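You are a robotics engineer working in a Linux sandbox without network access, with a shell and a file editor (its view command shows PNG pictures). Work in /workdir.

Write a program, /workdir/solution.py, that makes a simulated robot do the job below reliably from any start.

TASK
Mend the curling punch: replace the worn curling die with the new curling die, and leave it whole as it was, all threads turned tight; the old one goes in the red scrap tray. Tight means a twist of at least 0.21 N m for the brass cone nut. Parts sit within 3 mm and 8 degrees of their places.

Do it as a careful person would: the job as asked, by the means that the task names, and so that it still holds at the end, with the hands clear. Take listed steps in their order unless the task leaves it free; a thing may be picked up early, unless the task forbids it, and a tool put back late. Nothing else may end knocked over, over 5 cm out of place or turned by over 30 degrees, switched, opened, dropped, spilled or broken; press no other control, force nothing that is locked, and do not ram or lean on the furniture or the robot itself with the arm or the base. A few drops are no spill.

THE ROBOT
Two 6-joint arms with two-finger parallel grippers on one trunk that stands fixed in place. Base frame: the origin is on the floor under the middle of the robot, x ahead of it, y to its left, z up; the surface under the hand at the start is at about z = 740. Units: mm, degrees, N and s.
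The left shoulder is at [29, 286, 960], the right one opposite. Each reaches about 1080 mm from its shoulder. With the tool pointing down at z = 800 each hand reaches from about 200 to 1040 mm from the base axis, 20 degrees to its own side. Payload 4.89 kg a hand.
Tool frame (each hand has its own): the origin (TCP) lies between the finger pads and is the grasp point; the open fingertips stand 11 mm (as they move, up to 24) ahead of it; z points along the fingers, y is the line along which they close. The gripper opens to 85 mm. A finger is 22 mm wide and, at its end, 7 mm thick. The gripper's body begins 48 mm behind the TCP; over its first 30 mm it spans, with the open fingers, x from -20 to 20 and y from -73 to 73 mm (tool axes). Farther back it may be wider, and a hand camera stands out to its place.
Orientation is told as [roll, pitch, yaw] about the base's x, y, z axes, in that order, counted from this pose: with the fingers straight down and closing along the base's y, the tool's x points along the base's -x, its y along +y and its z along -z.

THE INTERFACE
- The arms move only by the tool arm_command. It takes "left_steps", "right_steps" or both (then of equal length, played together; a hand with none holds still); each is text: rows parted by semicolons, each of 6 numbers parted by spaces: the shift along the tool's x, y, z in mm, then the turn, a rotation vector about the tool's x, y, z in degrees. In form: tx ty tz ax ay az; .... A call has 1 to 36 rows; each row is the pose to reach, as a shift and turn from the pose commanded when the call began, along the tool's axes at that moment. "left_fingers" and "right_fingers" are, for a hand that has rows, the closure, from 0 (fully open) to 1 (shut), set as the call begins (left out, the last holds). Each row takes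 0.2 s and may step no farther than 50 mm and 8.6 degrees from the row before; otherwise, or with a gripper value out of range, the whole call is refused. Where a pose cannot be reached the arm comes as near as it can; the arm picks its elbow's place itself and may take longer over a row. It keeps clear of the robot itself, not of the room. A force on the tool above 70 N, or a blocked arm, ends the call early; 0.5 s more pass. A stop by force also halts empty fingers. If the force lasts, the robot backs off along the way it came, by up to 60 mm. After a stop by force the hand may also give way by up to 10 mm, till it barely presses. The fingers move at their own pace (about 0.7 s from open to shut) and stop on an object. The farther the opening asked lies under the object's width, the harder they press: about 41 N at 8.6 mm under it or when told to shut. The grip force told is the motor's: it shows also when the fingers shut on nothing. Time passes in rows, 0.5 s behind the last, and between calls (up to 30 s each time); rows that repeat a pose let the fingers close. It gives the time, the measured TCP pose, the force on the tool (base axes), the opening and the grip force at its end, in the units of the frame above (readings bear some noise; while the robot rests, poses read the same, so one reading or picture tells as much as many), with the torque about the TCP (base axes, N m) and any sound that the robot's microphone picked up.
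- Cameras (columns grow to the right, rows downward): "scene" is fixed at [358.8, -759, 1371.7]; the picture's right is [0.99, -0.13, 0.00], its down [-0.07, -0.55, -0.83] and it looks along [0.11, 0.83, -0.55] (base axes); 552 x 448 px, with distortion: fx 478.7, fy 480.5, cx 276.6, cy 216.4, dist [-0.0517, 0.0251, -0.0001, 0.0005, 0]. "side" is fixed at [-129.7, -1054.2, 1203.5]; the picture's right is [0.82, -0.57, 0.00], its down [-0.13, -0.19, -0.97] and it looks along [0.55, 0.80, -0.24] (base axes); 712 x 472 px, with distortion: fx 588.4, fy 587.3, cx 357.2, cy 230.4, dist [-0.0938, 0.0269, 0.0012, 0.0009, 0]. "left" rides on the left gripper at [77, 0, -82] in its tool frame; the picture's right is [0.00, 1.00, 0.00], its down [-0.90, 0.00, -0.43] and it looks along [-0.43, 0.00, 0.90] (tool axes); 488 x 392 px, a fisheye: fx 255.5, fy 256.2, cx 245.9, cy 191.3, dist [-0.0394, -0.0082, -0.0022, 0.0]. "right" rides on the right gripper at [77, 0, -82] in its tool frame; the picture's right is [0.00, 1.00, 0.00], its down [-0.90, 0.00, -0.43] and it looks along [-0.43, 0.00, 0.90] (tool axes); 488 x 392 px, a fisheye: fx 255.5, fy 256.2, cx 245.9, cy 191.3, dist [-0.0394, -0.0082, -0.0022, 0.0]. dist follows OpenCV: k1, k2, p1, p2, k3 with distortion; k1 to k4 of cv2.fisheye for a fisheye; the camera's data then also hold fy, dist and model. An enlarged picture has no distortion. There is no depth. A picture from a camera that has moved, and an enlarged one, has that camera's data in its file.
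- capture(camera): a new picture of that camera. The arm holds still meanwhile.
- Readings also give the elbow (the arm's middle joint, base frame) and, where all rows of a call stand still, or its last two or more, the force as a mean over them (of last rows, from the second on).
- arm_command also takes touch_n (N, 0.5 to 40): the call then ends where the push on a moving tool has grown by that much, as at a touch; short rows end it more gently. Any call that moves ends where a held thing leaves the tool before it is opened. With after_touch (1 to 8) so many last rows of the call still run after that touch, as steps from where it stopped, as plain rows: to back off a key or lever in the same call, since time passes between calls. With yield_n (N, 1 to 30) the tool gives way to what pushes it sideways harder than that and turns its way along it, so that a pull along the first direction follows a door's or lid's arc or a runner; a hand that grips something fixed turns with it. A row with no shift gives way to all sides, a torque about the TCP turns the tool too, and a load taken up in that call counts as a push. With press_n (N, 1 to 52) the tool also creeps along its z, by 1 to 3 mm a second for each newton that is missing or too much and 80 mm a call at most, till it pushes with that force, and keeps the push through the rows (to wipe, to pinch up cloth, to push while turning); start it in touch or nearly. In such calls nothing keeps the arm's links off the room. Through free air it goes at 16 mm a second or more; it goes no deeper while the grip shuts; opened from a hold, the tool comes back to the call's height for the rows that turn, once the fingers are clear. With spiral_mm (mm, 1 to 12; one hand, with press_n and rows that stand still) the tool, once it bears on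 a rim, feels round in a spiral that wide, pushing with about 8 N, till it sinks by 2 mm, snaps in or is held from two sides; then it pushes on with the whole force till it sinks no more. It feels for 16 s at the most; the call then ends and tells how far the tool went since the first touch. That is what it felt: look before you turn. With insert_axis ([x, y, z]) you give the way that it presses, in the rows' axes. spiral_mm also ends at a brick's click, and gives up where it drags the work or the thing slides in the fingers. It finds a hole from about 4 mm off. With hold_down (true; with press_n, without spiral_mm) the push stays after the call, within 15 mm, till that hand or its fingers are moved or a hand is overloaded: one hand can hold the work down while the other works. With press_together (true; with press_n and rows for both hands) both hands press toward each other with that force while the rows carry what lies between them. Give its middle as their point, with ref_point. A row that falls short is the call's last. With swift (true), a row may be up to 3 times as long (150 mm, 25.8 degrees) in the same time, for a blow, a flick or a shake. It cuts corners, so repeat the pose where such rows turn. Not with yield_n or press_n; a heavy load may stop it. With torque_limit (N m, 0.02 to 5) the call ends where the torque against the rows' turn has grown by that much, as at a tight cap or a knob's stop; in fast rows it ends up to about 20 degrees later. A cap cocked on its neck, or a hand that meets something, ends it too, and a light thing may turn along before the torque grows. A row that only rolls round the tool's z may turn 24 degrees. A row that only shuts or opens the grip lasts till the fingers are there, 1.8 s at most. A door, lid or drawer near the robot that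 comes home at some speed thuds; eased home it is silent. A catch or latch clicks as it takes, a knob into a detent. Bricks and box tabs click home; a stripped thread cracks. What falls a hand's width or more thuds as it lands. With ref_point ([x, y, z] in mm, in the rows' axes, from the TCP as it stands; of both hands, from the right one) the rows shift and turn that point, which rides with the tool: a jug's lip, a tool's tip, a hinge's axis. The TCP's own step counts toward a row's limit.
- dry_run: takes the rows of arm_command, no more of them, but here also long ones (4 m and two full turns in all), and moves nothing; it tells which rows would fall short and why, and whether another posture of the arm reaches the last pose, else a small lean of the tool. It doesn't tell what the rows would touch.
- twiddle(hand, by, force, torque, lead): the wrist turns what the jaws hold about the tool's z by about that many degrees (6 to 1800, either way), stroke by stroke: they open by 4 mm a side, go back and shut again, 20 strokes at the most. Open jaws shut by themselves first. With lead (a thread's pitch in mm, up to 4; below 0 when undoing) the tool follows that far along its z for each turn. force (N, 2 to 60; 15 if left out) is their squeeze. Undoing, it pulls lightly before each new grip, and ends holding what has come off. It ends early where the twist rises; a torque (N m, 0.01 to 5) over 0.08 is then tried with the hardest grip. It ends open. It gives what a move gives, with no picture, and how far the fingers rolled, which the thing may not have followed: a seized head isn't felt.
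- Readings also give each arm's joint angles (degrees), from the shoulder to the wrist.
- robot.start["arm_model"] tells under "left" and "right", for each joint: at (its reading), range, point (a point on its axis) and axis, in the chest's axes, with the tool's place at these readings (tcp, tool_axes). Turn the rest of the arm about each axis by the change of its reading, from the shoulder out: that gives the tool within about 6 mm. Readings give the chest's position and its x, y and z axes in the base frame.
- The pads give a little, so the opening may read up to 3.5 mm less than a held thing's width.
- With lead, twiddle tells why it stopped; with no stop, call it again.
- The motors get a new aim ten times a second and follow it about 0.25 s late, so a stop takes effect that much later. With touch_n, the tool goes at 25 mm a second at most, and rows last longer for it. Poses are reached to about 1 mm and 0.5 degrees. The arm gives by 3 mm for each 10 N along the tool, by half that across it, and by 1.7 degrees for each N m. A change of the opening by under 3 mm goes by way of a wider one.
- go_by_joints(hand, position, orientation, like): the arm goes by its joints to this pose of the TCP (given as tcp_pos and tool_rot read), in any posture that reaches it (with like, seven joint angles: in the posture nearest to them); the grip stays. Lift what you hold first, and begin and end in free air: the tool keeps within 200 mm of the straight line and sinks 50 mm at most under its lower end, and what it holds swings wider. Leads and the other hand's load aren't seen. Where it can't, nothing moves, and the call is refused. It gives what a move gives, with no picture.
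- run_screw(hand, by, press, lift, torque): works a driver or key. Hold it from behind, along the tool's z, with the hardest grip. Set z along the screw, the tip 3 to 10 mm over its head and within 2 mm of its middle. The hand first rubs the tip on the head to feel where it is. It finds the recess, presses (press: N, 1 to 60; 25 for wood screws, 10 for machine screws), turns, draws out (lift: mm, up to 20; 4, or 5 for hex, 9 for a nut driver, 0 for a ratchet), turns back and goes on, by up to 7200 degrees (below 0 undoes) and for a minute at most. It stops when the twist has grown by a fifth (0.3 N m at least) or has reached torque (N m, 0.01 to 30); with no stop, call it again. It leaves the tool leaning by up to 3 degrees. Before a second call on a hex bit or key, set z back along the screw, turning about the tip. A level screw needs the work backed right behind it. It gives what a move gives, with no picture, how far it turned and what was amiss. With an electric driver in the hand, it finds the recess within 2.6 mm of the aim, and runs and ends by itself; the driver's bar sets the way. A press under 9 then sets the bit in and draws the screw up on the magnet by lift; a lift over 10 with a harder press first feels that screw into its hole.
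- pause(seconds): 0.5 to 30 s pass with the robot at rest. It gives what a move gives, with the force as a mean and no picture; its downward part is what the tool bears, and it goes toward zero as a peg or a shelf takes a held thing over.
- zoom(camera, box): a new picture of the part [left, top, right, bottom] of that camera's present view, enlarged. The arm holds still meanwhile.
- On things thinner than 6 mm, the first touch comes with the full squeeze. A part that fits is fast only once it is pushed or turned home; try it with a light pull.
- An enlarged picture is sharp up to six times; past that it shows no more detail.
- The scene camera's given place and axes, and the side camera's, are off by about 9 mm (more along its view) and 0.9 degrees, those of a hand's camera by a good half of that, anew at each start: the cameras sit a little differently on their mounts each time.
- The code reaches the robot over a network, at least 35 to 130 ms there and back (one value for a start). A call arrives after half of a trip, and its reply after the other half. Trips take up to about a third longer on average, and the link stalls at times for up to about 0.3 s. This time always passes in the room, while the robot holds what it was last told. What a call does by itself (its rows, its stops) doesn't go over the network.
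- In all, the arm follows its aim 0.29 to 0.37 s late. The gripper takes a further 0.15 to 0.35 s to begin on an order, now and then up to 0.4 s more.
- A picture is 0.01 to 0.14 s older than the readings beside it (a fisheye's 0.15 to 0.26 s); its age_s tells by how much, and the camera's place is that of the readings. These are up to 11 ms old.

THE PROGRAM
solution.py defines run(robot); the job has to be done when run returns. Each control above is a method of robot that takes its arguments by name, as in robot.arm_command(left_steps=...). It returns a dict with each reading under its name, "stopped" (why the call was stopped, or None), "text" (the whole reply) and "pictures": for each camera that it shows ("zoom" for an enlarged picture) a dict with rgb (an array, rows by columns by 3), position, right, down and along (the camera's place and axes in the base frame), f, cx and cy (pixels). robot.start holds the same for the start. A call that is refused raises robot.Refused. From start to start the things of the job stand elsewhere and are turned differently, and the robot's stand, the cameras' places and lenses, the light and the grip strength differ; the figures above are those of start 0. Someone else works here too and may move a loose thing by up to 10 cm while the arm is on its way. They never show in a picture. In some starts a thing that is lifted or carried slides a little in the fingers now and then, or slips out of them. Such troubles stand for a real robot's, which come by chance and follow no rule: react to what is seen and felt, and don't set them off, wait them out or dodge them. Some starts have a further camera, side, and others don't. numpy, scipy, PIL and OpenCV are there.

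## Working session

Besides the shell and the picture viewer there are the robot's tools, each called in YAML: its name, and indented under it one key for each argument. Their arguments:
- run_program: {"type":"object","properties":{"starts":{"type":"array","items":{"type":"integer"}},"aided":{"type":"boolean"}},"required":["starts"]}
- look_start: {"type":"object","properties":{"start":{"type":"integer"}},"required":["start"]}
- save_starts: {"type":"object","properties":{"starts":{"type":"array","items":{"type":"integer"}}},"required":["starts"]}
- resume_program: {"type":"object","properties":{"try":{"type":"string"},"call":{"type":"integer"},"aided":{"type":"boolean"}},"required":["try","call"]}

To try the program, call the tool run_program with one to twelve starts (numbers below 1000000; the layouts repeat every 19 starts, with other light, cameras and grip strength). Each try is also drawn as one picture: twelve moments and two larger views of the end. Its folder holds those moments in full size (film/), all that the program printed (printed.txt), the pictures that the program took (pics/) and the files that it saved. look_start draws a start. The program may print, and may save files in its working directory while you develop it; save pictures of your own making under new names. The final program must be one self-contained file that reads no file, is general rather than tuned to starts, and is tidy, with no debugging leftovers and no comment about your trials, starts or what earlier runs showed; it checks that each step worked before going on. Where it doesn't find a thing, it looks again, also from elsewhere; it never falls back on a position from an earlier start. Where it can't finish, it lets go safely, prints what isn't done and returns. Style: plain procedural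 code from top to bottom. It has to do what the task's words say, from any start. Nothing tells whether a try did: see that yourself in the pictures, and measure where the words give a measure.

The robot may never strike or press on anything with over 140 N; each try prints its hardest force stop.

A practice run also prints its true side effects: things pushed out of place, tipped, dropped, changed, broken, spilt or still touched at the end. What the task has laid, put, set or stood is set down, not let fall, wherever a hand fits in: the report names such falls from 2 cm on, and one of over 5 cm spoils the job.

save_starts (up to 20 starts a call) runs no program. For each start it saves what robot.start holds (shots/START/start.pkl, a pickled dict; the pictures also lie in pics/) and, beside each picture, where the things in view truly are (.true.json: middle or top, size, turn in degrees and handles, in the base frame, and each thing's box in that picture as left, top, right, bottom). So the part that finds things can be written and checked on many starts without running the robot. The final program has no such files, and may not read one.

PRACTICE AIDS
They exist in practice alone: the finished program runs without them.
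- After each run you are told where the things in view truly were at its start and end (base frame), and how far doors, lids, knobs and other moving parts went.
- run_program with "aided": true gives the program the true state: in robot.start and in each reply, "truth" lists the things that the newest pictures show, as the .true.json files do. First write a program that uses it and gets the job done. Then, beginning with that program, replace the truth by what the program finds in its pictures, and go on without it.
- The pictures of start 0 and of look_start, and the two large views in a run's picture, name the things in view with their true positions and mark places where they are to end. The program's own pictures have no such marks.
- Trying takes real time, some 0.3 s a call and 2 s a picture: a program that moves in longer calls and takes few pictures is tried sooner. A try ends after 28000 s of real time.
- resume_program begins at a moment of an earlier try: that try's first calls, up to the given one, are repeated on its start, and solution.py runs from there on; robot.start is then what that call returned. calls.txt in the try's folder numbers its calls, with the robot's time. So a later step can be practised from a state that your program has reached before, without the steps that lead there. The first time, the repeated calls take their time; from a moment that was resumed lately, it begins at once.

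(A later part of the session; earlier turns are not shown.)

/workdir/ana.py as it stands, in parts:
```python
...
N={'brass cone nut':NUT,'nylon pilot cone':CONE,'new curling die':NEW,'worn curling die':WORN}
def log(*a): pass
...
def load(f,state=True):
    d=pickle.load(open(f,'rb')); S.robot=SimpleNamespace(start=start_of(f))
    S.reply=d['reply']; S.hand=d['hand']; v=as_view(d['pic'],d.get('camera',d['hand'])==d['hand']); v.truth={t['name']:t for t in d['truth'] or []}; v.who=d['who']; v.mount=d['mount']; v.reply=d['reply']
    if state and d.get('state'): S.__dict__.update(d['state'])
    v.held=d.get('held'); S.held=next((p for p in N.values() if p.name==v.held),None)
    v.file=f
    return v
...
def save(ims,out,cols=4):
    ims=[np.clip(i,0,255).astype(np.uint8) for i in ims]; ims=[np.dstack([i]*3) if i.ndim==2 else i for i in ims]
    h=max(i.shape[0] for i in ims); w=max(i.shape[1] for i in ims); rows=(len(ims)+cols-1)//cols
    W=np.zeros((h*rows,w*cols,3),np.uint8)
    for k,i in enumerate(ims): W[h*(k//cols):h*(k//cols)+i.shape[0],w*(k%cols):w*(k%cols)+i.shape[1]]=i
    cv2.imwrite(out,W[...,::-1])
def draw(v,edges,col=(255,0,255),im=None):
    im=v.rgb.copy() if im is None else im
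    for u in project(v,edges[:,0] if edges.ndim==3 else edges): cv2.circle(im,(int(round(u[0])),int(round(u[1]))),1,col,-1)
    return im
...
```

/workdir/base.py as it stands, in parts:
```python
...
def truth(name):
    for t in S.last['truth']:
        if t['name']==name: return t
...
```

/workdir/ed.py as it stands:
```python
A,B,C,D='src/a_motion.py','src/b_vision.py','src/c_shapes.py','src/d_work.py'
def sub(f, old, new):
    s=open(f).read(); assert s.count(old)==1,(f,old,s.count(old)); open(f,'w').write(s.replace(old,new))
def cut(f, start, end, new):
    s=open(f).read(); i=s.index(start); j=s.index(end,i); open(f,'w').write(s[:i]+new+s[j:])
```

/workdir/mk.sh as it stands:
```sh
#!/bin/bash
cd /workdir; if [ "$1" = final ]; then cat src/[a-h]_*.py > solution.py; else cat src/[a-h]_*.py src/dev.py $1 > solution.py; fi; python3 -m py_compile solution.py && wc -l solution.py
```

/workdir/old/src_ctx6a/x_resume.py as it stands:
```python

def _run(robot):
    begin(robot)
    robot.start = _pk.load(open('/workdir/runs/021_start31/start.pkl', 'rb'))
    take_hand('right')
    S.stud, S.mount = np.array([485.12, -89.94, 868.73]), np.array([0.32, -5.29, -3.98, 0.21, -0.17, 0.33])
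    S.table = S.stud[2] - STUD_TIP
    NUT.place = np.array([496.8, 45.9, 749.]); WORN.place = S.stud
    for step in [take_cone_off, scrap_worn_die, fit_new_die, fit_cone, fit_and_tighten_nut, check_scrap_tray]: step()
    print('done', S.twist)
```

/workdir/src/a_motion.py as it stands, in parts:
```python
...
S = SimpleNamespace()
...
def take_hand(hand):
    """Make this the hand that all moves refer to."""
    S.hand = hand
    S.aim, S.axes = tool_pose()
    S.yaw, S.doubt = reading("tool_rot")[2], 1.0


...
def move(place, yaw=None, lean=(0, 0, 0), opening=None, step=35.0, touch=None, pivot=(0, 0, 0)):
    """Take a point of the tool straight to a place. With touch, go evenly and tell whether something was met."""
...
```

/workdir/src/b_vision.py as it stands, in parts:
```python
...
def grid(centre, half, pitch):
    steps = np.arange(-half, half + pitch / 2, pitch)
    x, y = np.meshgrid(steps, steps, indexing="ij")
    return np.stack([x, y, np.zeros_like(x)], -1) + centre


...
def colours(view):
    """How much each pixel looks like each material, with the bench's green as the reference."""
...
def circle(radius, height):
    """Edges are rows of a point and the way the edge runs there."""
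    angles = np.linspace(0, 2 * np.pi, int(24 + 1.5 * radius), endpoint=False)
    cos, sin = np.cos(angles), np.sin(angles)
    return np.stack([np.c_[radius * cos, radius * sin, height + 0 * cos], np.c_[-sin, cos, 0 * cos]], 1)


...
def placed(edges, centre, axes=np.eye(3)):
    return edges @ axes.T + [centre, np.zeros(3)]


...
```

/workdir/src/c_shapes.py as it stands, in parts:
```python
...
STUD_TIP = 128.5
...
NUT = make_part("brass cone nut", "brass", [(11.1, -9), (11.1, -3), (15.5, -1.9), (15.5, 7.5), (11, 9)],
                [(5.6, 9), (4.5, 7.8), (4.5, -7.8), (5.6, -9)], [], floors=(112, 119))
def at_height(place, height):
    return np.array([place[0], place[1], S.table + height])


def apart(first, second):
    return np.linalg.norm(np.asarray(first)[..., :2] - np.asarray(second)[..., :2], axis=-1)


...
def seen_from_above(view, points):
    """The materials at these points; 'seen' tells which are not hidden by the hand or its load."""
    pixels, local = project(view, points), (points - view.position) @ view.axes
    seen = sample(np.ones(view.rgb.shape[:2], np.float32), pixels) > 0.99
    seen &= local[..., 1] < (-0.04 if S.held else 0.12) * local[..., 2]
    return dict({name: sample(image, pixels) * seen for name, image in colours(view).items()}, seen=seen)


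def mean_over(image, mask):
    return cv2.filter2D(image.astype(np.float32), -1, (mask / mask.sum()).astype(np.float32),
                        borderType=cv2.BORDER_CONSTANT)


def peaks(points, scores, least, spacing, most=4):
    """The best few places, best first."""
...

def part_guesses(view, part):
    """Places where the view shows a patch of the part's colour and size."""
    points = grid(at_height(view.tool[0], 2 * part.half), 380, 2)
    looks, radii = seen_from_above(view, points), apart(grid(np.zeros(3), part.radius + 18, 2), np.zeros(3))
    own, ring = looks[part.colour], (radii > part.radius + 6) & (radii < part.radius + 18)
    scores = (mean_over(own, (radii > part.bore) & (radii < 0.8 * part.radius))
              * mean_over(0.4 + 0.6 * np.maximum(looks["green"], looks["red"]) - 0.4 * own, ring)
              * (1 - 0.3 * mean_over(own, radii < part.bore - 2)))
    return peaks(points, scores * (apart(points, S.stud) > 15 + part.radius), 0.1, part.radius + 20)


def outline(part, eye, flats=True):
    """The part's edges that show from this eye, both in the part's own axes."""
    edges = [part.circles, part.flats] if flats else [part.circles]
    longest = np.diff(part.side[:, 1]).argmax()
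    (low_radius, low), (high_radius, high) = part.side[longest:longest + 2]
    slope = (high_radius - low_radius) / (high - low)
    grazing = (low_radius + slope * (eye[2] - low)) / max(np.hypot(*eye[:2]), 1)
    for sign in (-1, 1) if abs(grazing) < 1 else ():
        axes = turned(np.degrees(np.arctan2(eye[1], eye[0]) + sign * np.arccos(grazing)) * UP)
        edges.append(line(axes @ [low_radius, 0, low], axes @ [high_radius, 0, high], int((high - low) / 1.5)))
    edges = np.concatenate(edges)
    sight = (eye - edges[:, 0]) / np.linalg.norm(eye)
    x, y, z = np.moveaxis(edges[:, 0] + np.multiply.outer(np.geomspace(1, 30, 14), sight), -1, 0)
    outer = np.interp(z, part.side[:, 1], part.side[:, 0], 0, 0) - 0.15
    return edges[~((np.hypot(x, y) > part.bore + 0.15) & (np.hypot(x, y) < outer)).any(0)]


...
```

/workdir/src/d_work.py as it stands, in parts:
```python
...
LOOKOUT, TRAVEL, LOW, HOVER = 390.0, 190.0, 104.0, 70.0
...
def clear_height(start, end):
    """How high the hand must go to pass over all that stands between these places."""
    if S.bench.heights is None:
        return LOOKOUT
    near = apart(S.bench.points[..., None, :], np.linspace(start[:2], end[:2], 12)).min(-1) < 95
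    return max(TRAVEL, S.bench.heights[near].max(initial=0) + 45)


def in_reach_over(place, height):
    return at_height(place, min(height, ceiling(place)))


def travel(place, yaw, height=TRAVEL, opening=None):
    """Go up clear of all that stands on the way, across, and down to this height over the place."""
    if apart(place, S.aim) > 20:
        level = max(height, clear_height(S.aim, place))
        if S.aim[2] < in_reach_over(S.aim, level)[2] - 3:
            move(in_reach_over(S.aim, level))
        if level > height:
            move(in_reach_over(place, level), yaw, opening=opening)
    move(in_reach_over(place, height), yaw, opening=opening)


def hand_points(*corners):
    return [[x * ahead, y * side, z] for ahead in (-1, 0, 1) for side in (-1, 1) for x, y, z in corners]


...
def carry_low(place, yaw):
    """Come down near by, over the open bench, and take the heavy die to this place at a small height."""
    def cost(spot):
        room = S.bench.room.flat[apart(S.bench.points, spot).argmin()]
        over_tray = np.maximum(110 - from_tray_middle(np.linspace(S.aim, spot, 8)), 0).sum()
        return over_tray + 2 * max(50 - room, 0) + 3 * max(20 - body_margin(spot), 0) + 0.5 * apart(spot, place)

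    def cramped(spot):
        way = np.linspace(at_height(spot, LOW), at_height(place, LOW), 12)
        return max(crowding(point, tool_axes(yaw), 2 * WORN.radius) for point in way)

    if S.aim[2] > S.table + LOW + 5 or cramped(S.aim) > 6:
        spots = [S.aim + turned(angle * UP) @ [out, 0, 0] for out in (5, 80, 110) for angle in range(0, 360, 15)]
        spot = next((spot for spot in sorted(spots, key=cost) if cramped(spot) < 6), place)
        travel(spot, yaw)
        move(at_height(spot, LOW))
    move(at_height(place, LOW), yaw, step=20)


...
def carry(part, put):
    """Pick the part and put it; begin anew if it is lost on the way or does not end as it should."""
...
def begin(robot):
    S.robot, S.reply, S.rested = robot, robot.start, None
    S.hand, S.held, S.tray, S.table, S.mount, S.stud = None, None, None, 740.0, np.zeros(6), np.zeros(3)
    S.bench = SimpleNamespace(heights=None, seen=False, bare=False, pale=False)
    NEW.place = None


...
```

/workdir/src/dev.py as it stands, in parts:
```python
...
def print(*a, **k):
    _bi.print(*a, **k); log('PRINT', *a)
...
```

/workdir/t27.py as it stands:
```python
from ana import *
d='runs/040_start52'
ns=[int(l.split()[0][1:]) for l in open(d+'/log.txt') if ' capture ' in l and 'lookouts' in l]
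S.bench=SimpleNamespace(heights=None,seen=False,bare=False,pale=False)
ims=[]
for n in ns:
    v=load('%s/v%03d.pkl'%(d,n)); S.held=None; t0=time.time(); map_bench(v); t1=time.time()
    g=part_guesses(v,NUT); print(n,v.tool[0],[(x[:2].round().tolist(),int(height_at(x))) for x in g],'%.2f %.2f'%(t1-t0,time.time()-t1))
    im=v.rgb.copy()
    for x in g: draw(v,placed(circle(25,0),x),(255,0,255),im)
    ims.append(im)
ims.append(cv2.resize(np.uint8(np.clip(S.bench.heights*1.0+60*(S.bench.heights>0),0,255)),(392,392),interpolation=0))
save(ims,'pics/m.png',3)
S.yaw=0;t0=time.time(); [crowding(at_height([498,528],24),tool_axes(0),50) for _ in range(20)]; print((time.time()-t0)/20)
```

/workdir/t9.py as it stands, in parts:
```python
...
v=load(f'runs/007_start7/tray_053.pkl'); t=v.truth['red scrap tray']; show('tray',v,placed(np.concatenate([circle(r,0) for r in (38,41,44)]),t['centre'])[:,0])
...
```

View /workdir/pics/m.png

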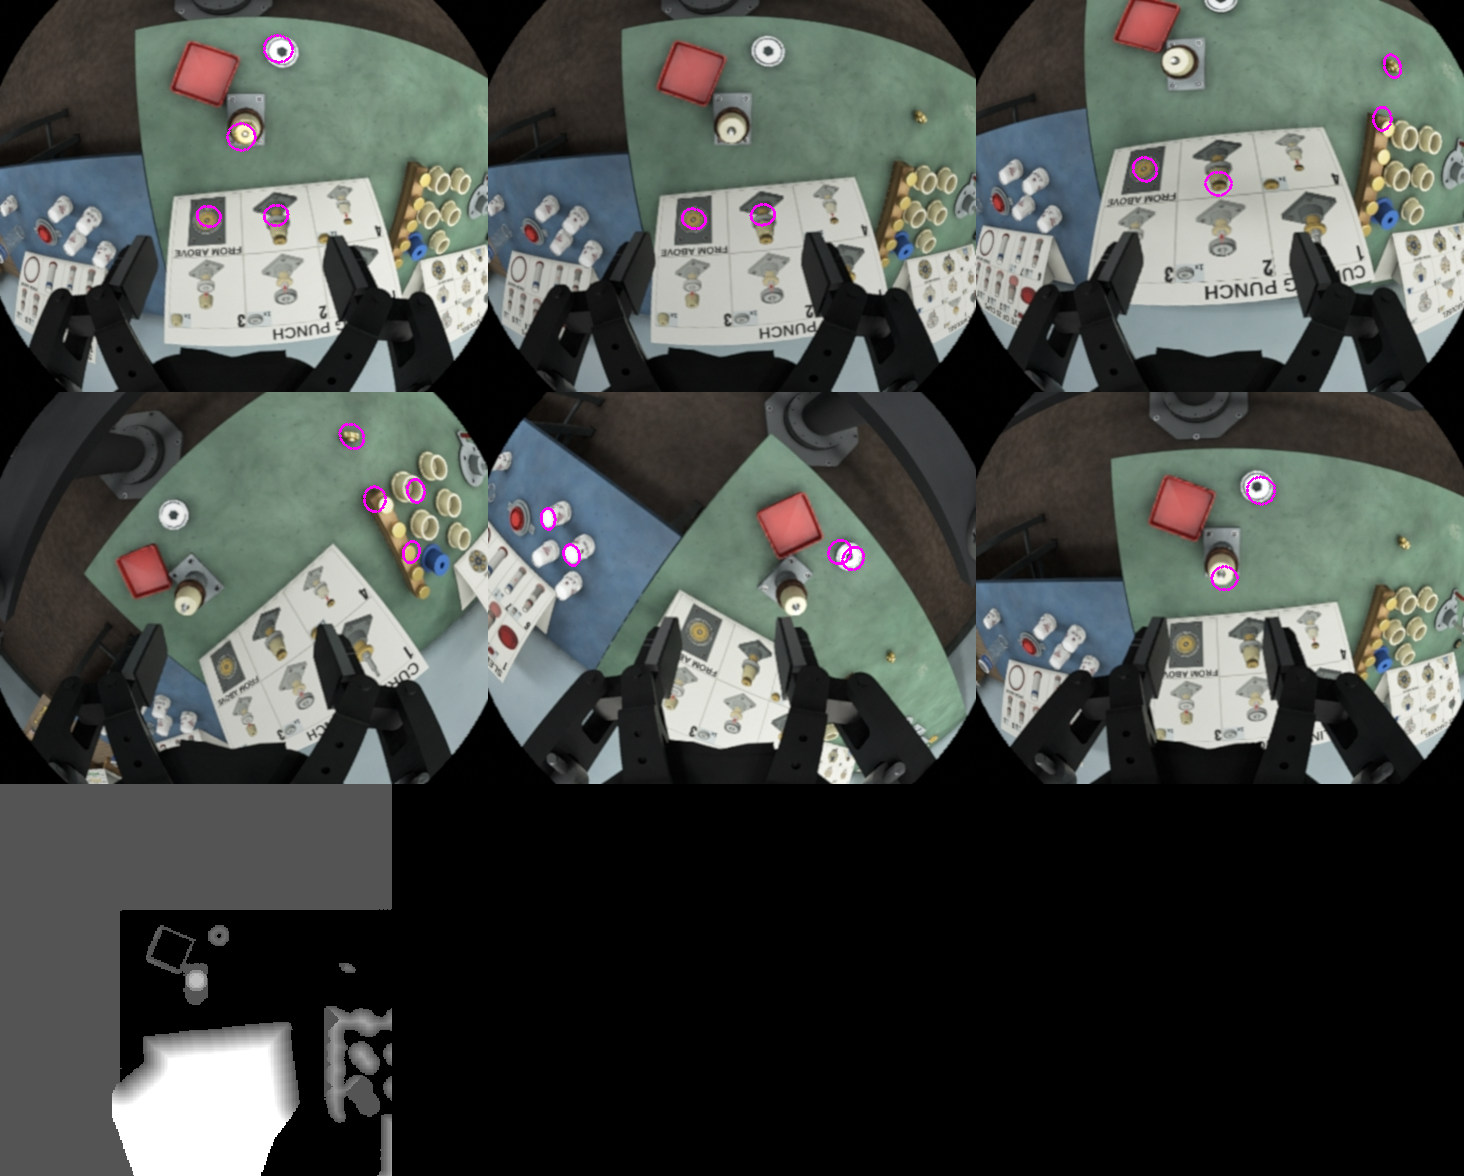

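```bash
cd /workdir && python3 - <<'E'
from ed import *
cut(C,"def part_guesses(view, part):","def outline(",'''def part_guesses(view, part):
    """Places on the bench or in the tray where the view shows a patch of the part's colour and size."""
    points = grid(at_height(view.tool[0], 2 * part.half), 380, 2)
    looks, radii = seen_from_above(view, points), apart(grid(np.zeros(3), part.radius + 18, 2), np.zeros(3))
    own, ground = looks[part.colour], np.maximum(looks["green"], looks["red"])
    scores = (mean_over(own, (radii > part.bore) & (radii < 0.8 * part.radius))
              * mean_over(0.4 + 0.6 * ground - 0.4 * own, (radii > part.radius + 6) & (radii < part.radius + 18))
              * (1 - 0.3 * mean_over(own, radii < part.bore - 2)))
    possible = (ndimage.uniform_filter(ground, 60) > 0.15) & (apart(points, S.stud) > 15 + part.radius)
    return peaks(points, scores * possible, 0.1, part.radius + 20)


''')
cut(D,"def travel(place","def hand_points(",'''def travel(place, yaw, height=TRAVEL, opening=None):
    """Go up clear of all that stands on the way, across, and down to this height over the place; slowly with a load."""
    step = 12 if S.held else 35
    if apart(place, S.aim) > 20:
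        level = max(height, clear_height(S.aim, place))
        if S.aim[2] < in_reach_over(S.aim, level)[2] - 3:
            move(in_reach_over(S.aim, level))
        if level > height:
            move(in_reach_over(place, level), yaw, opening=opening, step=step)
    move(in_reach_over(place, height), yaw, opening=opening, step=step)


''')
sub(D,"move(at_height(place, LOW), yaw, step=20)","move(at_height(place, LOW), yaw, step=12)")
E
python3 t27.py; cat src/x_resume.py; cat > t28.py <<'E'
# part_guesses on all recorded aided lookouts: rank of the true part
from ana import *
import collections
res=collections.Counter()
for d in sorted(glob.glob('runs/02[1-7]_*')+glob.glob('runs/03[19]_*')+glob.glob('runs/040_*')):
    if not os.path.exists(d+'/log.txt'): continue
    for l in open(d+'/log.txt'):
        if ' capture ' in l and 'lookouts' in l and '|' in l:
            n=int(l.split()[0][1:]); v=load('%s/v%03d.pkl'%(d,n))
            if not v.truth or not hasattr(S,'stud') or 'part_places' not in l and 'scrapped' not in l: continue
            for name,p in N.items():
                t=v.truth.get(name)
                if not t or 'centre' not in t or apart(t['centre'],S.stud)<12 or v.held==p.name or t['centre'][2]>790: continue
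                g=part_guesses(v,p); r=[i for i,x in enumerate(g) if apart(x,t['centre'])<20]
                res[p.name,r[0] if r else -1]+=1
                if not r or r[0]>1: print(d,n,name,t['centre'],v.tool[0].round(),r,[x[:2].round().tolist() for x in g])
print(sorted(res.items()))
E
python3 t28.py | cut -c1-220 | tail -40
```

```text
33 [ 534.7  110.1 1129.9] [([565.0, 100.0], 80), ([401.0, 166.0], 33), ([721.0, 22.0], 97), ([423.0, 194.0], 33)] 0.14 0.18
103 [ 534.7  111.2 1130.4] [([721.0, 19.0], 96)] 0.14 0.12
106 [ 641.4  173.7 1130.6] [([495.0, 528.0], 24), ([615.0, 508.0], 39), ([725.0, 16.0], 116), ([671.0, 512.0], 106)] 0.13 0.17
109 [ 494.4  278.7 1131.3] [([496.0, 531.0], 47), ([776.0, 519.0], 68), ([622.0, 497.0], 62), ([664.0, 599.0], 94)] 0.14 0.17
125 [ 494.9  -58.5 1131.4] [([403.0, 182.0], 87), ([415.0, 148.0], 0), ([553.0, 166.0], 24)] 0.15 0.14
138 [ 454.4  109.9 1131.1] [([412.0, 180.0], 29), ([584.0, 114.0], 24)] 0.12 0.11
0.010387885570526122

def _run(robot):
    begin(robot)
    robot.start = _pk.load(open('/workdir/runs/030_start63/start.pkl', 'rb'))
    take_hand('left')
    S.stud, S.mount = np.array([384.98, 110.02, 868.52]), np.array([3.27, 3.18, -10.0, 0.32, -0.14, 0.23])
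    S.table = S.stud[2] - STUD_TIP; WORN.place = None
    carry(WORN, put_on_bench); carry(WORN, put_in_tray)
runs/021_start39 159 brass cone nut [329.0, 6.0, 749.0] [ 385.  -90. 1129.] [] [[409.0, -110.0]]Traceback (most recent call last):
  File "/workdir/t28.py", line 9, in <module>
    n=int(l.split()[0][1:]); v=load('%s/v%03d.pkl'%(d,n))
                               ~~~~^^^^^^^^^^^^^^^^^^^^^^
  File "/workdir/ana.py", line 16, in load
    S.reply=d['reply']; S.hand=d['hand']; v=as_view(d['pic'],d.get('camera',d['hand'])==d['hand']); v.truth={t['name']:t for t in d['truth'] or []}; v.who=d['who']; v.mount=d['mount']; v.reply=d['reply']
                                            ~~~~~~~^^^^^^^^^^^^^^^^^^^^^^^^^^^^^^^^^^^^^^^^^^^^^^^
  File "/workdir/src/a_motion.py", line 212, in as_view
    view.position = hand_camera().position
                    ~~~~~~~~~~~^^
  File "/workdir/src/a_motion.py", line 218, in hand_camera
    view = as_view(S.robot.start["pictures"][S.hand])
                   ~~~~~~~~~~~~~~~~~~~~~~~~~^^^^^^^^
KeyError: 'right'
```

```bash
cd /workdir && python3 - <<'E'
s=open('t28.py').read()
s=s.replace("n=int(l.split()[0][1:]); v=load('%s/v%03d.pkl'%(d,n))","n=int(l.split()[0][1:])\n            try: v=load('%s/v%03d.pkl'%(d,n))\n            except KeyError: continue")
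open('t28.py','w').write(s)
E
python3 t28.py | cut -c1-420 | tail -40; python3 - <<'E'
from ana import *
v=load('runs/021_start39/v159.pkl'); print(v.who, v.held)
c=colours(v); im=draw(v,placed(circle(30,0),np.array([329,6,749.])))
save([cv2.resize(x[:200,200:400],None,fx=3,fy=3) for x in (im,255*c['brass'],255*c['green'])],'pics/m.png',3)
E
```

```text
runs/021_start39 159 brass cone nut [329.0, 6.0, 749.0] [ 385.  -90. 1129.] [] [[409.0, -110.0]]
runs/023_start20 269 nylon pilot cone [187.0, -87.0, 761.0] [ 496.  -29. 1130.] [] [[334.0, 9.0], [470.0, 299.0], [412.0, 45.0], [526.0, 303.0]]
runs/023_start20 311 new curling die [413.0, 49.0, 748.0] [ 345. -259. 1130.] [] [[557.0, -223.0], [339.0, -95.0], [431.0, -105.0], [369.0, -135.0]]
runs/025_start21 104 brass cone nut [-2896.0, -2161.0, 16.0] [ 385.   60. 1131.] [] []
runs/025_start21 107 brass cone nut [-2896.0, -2161.0, 16.0] [ 496.  121. 1131.] [] [[476.0, 471.0], [556.0, 21.0], [574.0, 457.0], [524.0, 461.0]]
runs/025_start21 115 brass cone nut [-2896.0, -2161.0, 16.0] [ 345.  228. 1131.] [] [[627.0, 470.0], [475.0, 448.0], [515.0, 550.0], [507.0, 468.0]]
runs/025_start21 135 brass cone nut [-2896.0, -2161.0, 16.0] [ 344. -111. 1130.] [] [[310.0, 183.0]]
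runs/025_start21 142 brass cone nut [-2896.0, -2161.0, 16.0] [ 306.   58. 1130.] [] [[318.0, 184.0]]
runs/040_start52 103 brass cone nut [498.0, 528.0, 756.0] [ 535.  111. 1130.] [] [[721.0, 19.0]]
runs/040_start52 106 new curling die [407.0, 174.0, 748.0] [ 641.  174. 1131.] [2] [[717.0, -30.0], [673.0, 354.0], [415.0, 174.0], [583.0, 116.0]]
runs/040_start52 125 brass cone nut [498.0, 528.0, 756.0] [ 495.  -58. 1131.] [] [[403.0, 182.0], [415.0, 148.0], [553.0, 166.0]]
runs/040_start52 138 brass cone nut [498.0, 528.0, 756.0] [ 454.  110. 1131.] [] [[412.0, 180.0], [584.0, 114.0]]
[(('brass cone nut', -1), 9), (('brass cone nut', 0), 145), (('brass cone nut', 1), 1), (('new die', -1), 1), (('new die', 0), 144), (('new die', 2), 1), (('pilot cone', -1), 1), (('pilot cone', 0), 53), (('pilot cone', 1), 73), (('worn die', 0), 88)]
['wide_view', 'lookouts', 'scrapped', 'put_in_tray', 'carry', 'scrap_worn_die'] None
```

View /workdir/pics/m.png

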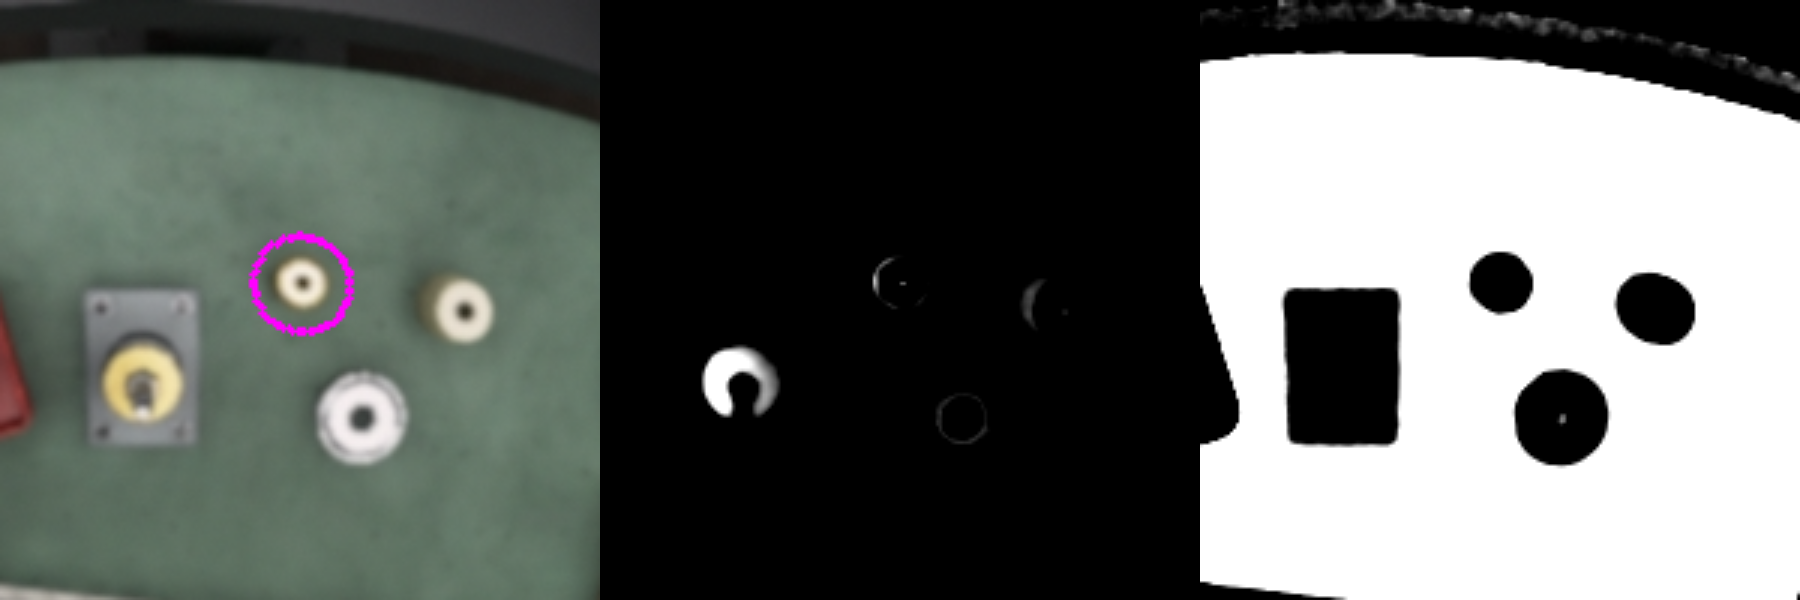

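```bash
cd /workdir && grep 'measure_stud ' runs/040_start52/log.txt | grep '>>'; sed -n 97,102p runs/040_start52/calls.txt | cut -c1-150; python3 - <<'E'
import re
l=[x for x in open('/workdir/runs/040_start52/log.txt') if '>> measure_stud' in x][-1]
stud,mount=eval(l[l.index('['):])
open('/workdir/src/x_resume.py','w').write('''
def _run(robot):
    begin(robot)
    robot.start = _pk.load(open('/workdir/runs/040_start52/start.pkl', 'rb'))
    take_hand('left')
    S.stud, S.mount = np.array(%s), np.array(%s)
    S.table = S.stud[2] - STUD_TIP; NUT.place = None
    carry(NUT, put_on_bench)
''' % (stud, mount))
E
./mk.sh src/x_resume.py
```

```text
   >> measure_stud True [[534.89, 110.14, 868.57], [4.42, 0.32, -3.3, -0.13, -0.63, 0.18]]
97 177.8 s arm_command
98 179.9 s arm_command
99 181.9 s arm_command
100 184.2 s arm_command
101 188.8 s arm_command
102 189.9 s pause
1482 solution.py
```

resume_program:
  try: "040_start52"
  call: 99
  aided: true

```text
start 52: the program ran to its end; ended at 476 s after 111 calls; force stops 0; side effects: none; picture: runs/041_start52/film.png
truly, at the start (base frame, mm): new curling die middle [407.0, 174.0, 748.0], turned 23.0 degrees; nylon pilot cone middle [535.0, 110.0, 835.0], turned -90.0 degrees; brass cone nut middle [535.0, 110.0, 861.0], turned -90.0 degrees; worn curling die middle [535.0, 110.0, 810.0], turned -90.0 degrees; red scrap tray top [445.0, 37.0, 744.0], turned -113.0 degrees; brass ejector middle [629.0, 495.0, 774.0], turned -90.0 degrees; brass ejector middle [687.0, 495.0, 774.0], turned -90.0 degrees; brass ejector middle [745.0, 495.0, 774.0], turned -90.0 degrees; nylon cup mould middle [645.0, 578.0, 764.0], turned -90.0 degrees; red scrap tray middle [445.0, 37.0, 751.0],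 turned -113.0 degrees; brass ejector middle [803.0, 495.0, 774.0], turned -90.0 degrees; nylon cup mould middle [742.0, 578.0, 764.0], turned -90.0 degrees; curling punch leaflet middle [767.0, 174.0, 873.0], turned -84.0 degrees
truly, at the end (base frame, mm): new curling die middle [407.0, 174.0, 748.0], turned 23.0 degrees; nylon pilot cone middle [535.0, 110.0, 835.0], turned -90.0 degrees; brass cone nut middle [524.0, 231.0, 749.0], turned 106.0 degrees; worn curling die middle [535.0, 110.0, 810.0], turned -90.0 degrees; red scrap tray top [445.0, 37.0, 744.0], turned -113.0 degrees; red scrap tray middle [445.0, 37.0, 751.0], turned -113.0 degrees; curling punch leaflet middle [767.0, 174.0, 873.0], turned -84.0 degrees; brass ejector middle [629.0, 495.0, 774.0], turned -90.0 degrees; brass ejector middle [687.0, 495.0, 774.0], turned -90.0 degrees; brass ejector middle [745.0, 495.0, 774.0], turned -90.0 degrees; nylon cup mould middle [645.0, 578.0, 764.0], turned -90.0 degrees; brass ejector middle [803.0, 495.0, 774.0], turned -90.0 degrees; nylon cup mould middle [742.0, 578.0, 764.0], turned -90.0 degrees; brass ejector middle [861.0, 495.0, 774.0], turned -90.0 degrees
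Trying again: the brass cone nut slipped out of the fingers.
robot time 475.8 real 364
```

```bash
cd /workdir && ./mk.sh final && awk 'length>120{print FILENAME": "FNR": "length}' solution.py; grep -n 'open(\|pickle\|truth\|TODO' solution.py; cp solution.py old/solution_v2.py
```

```text
1416 solution.py
```

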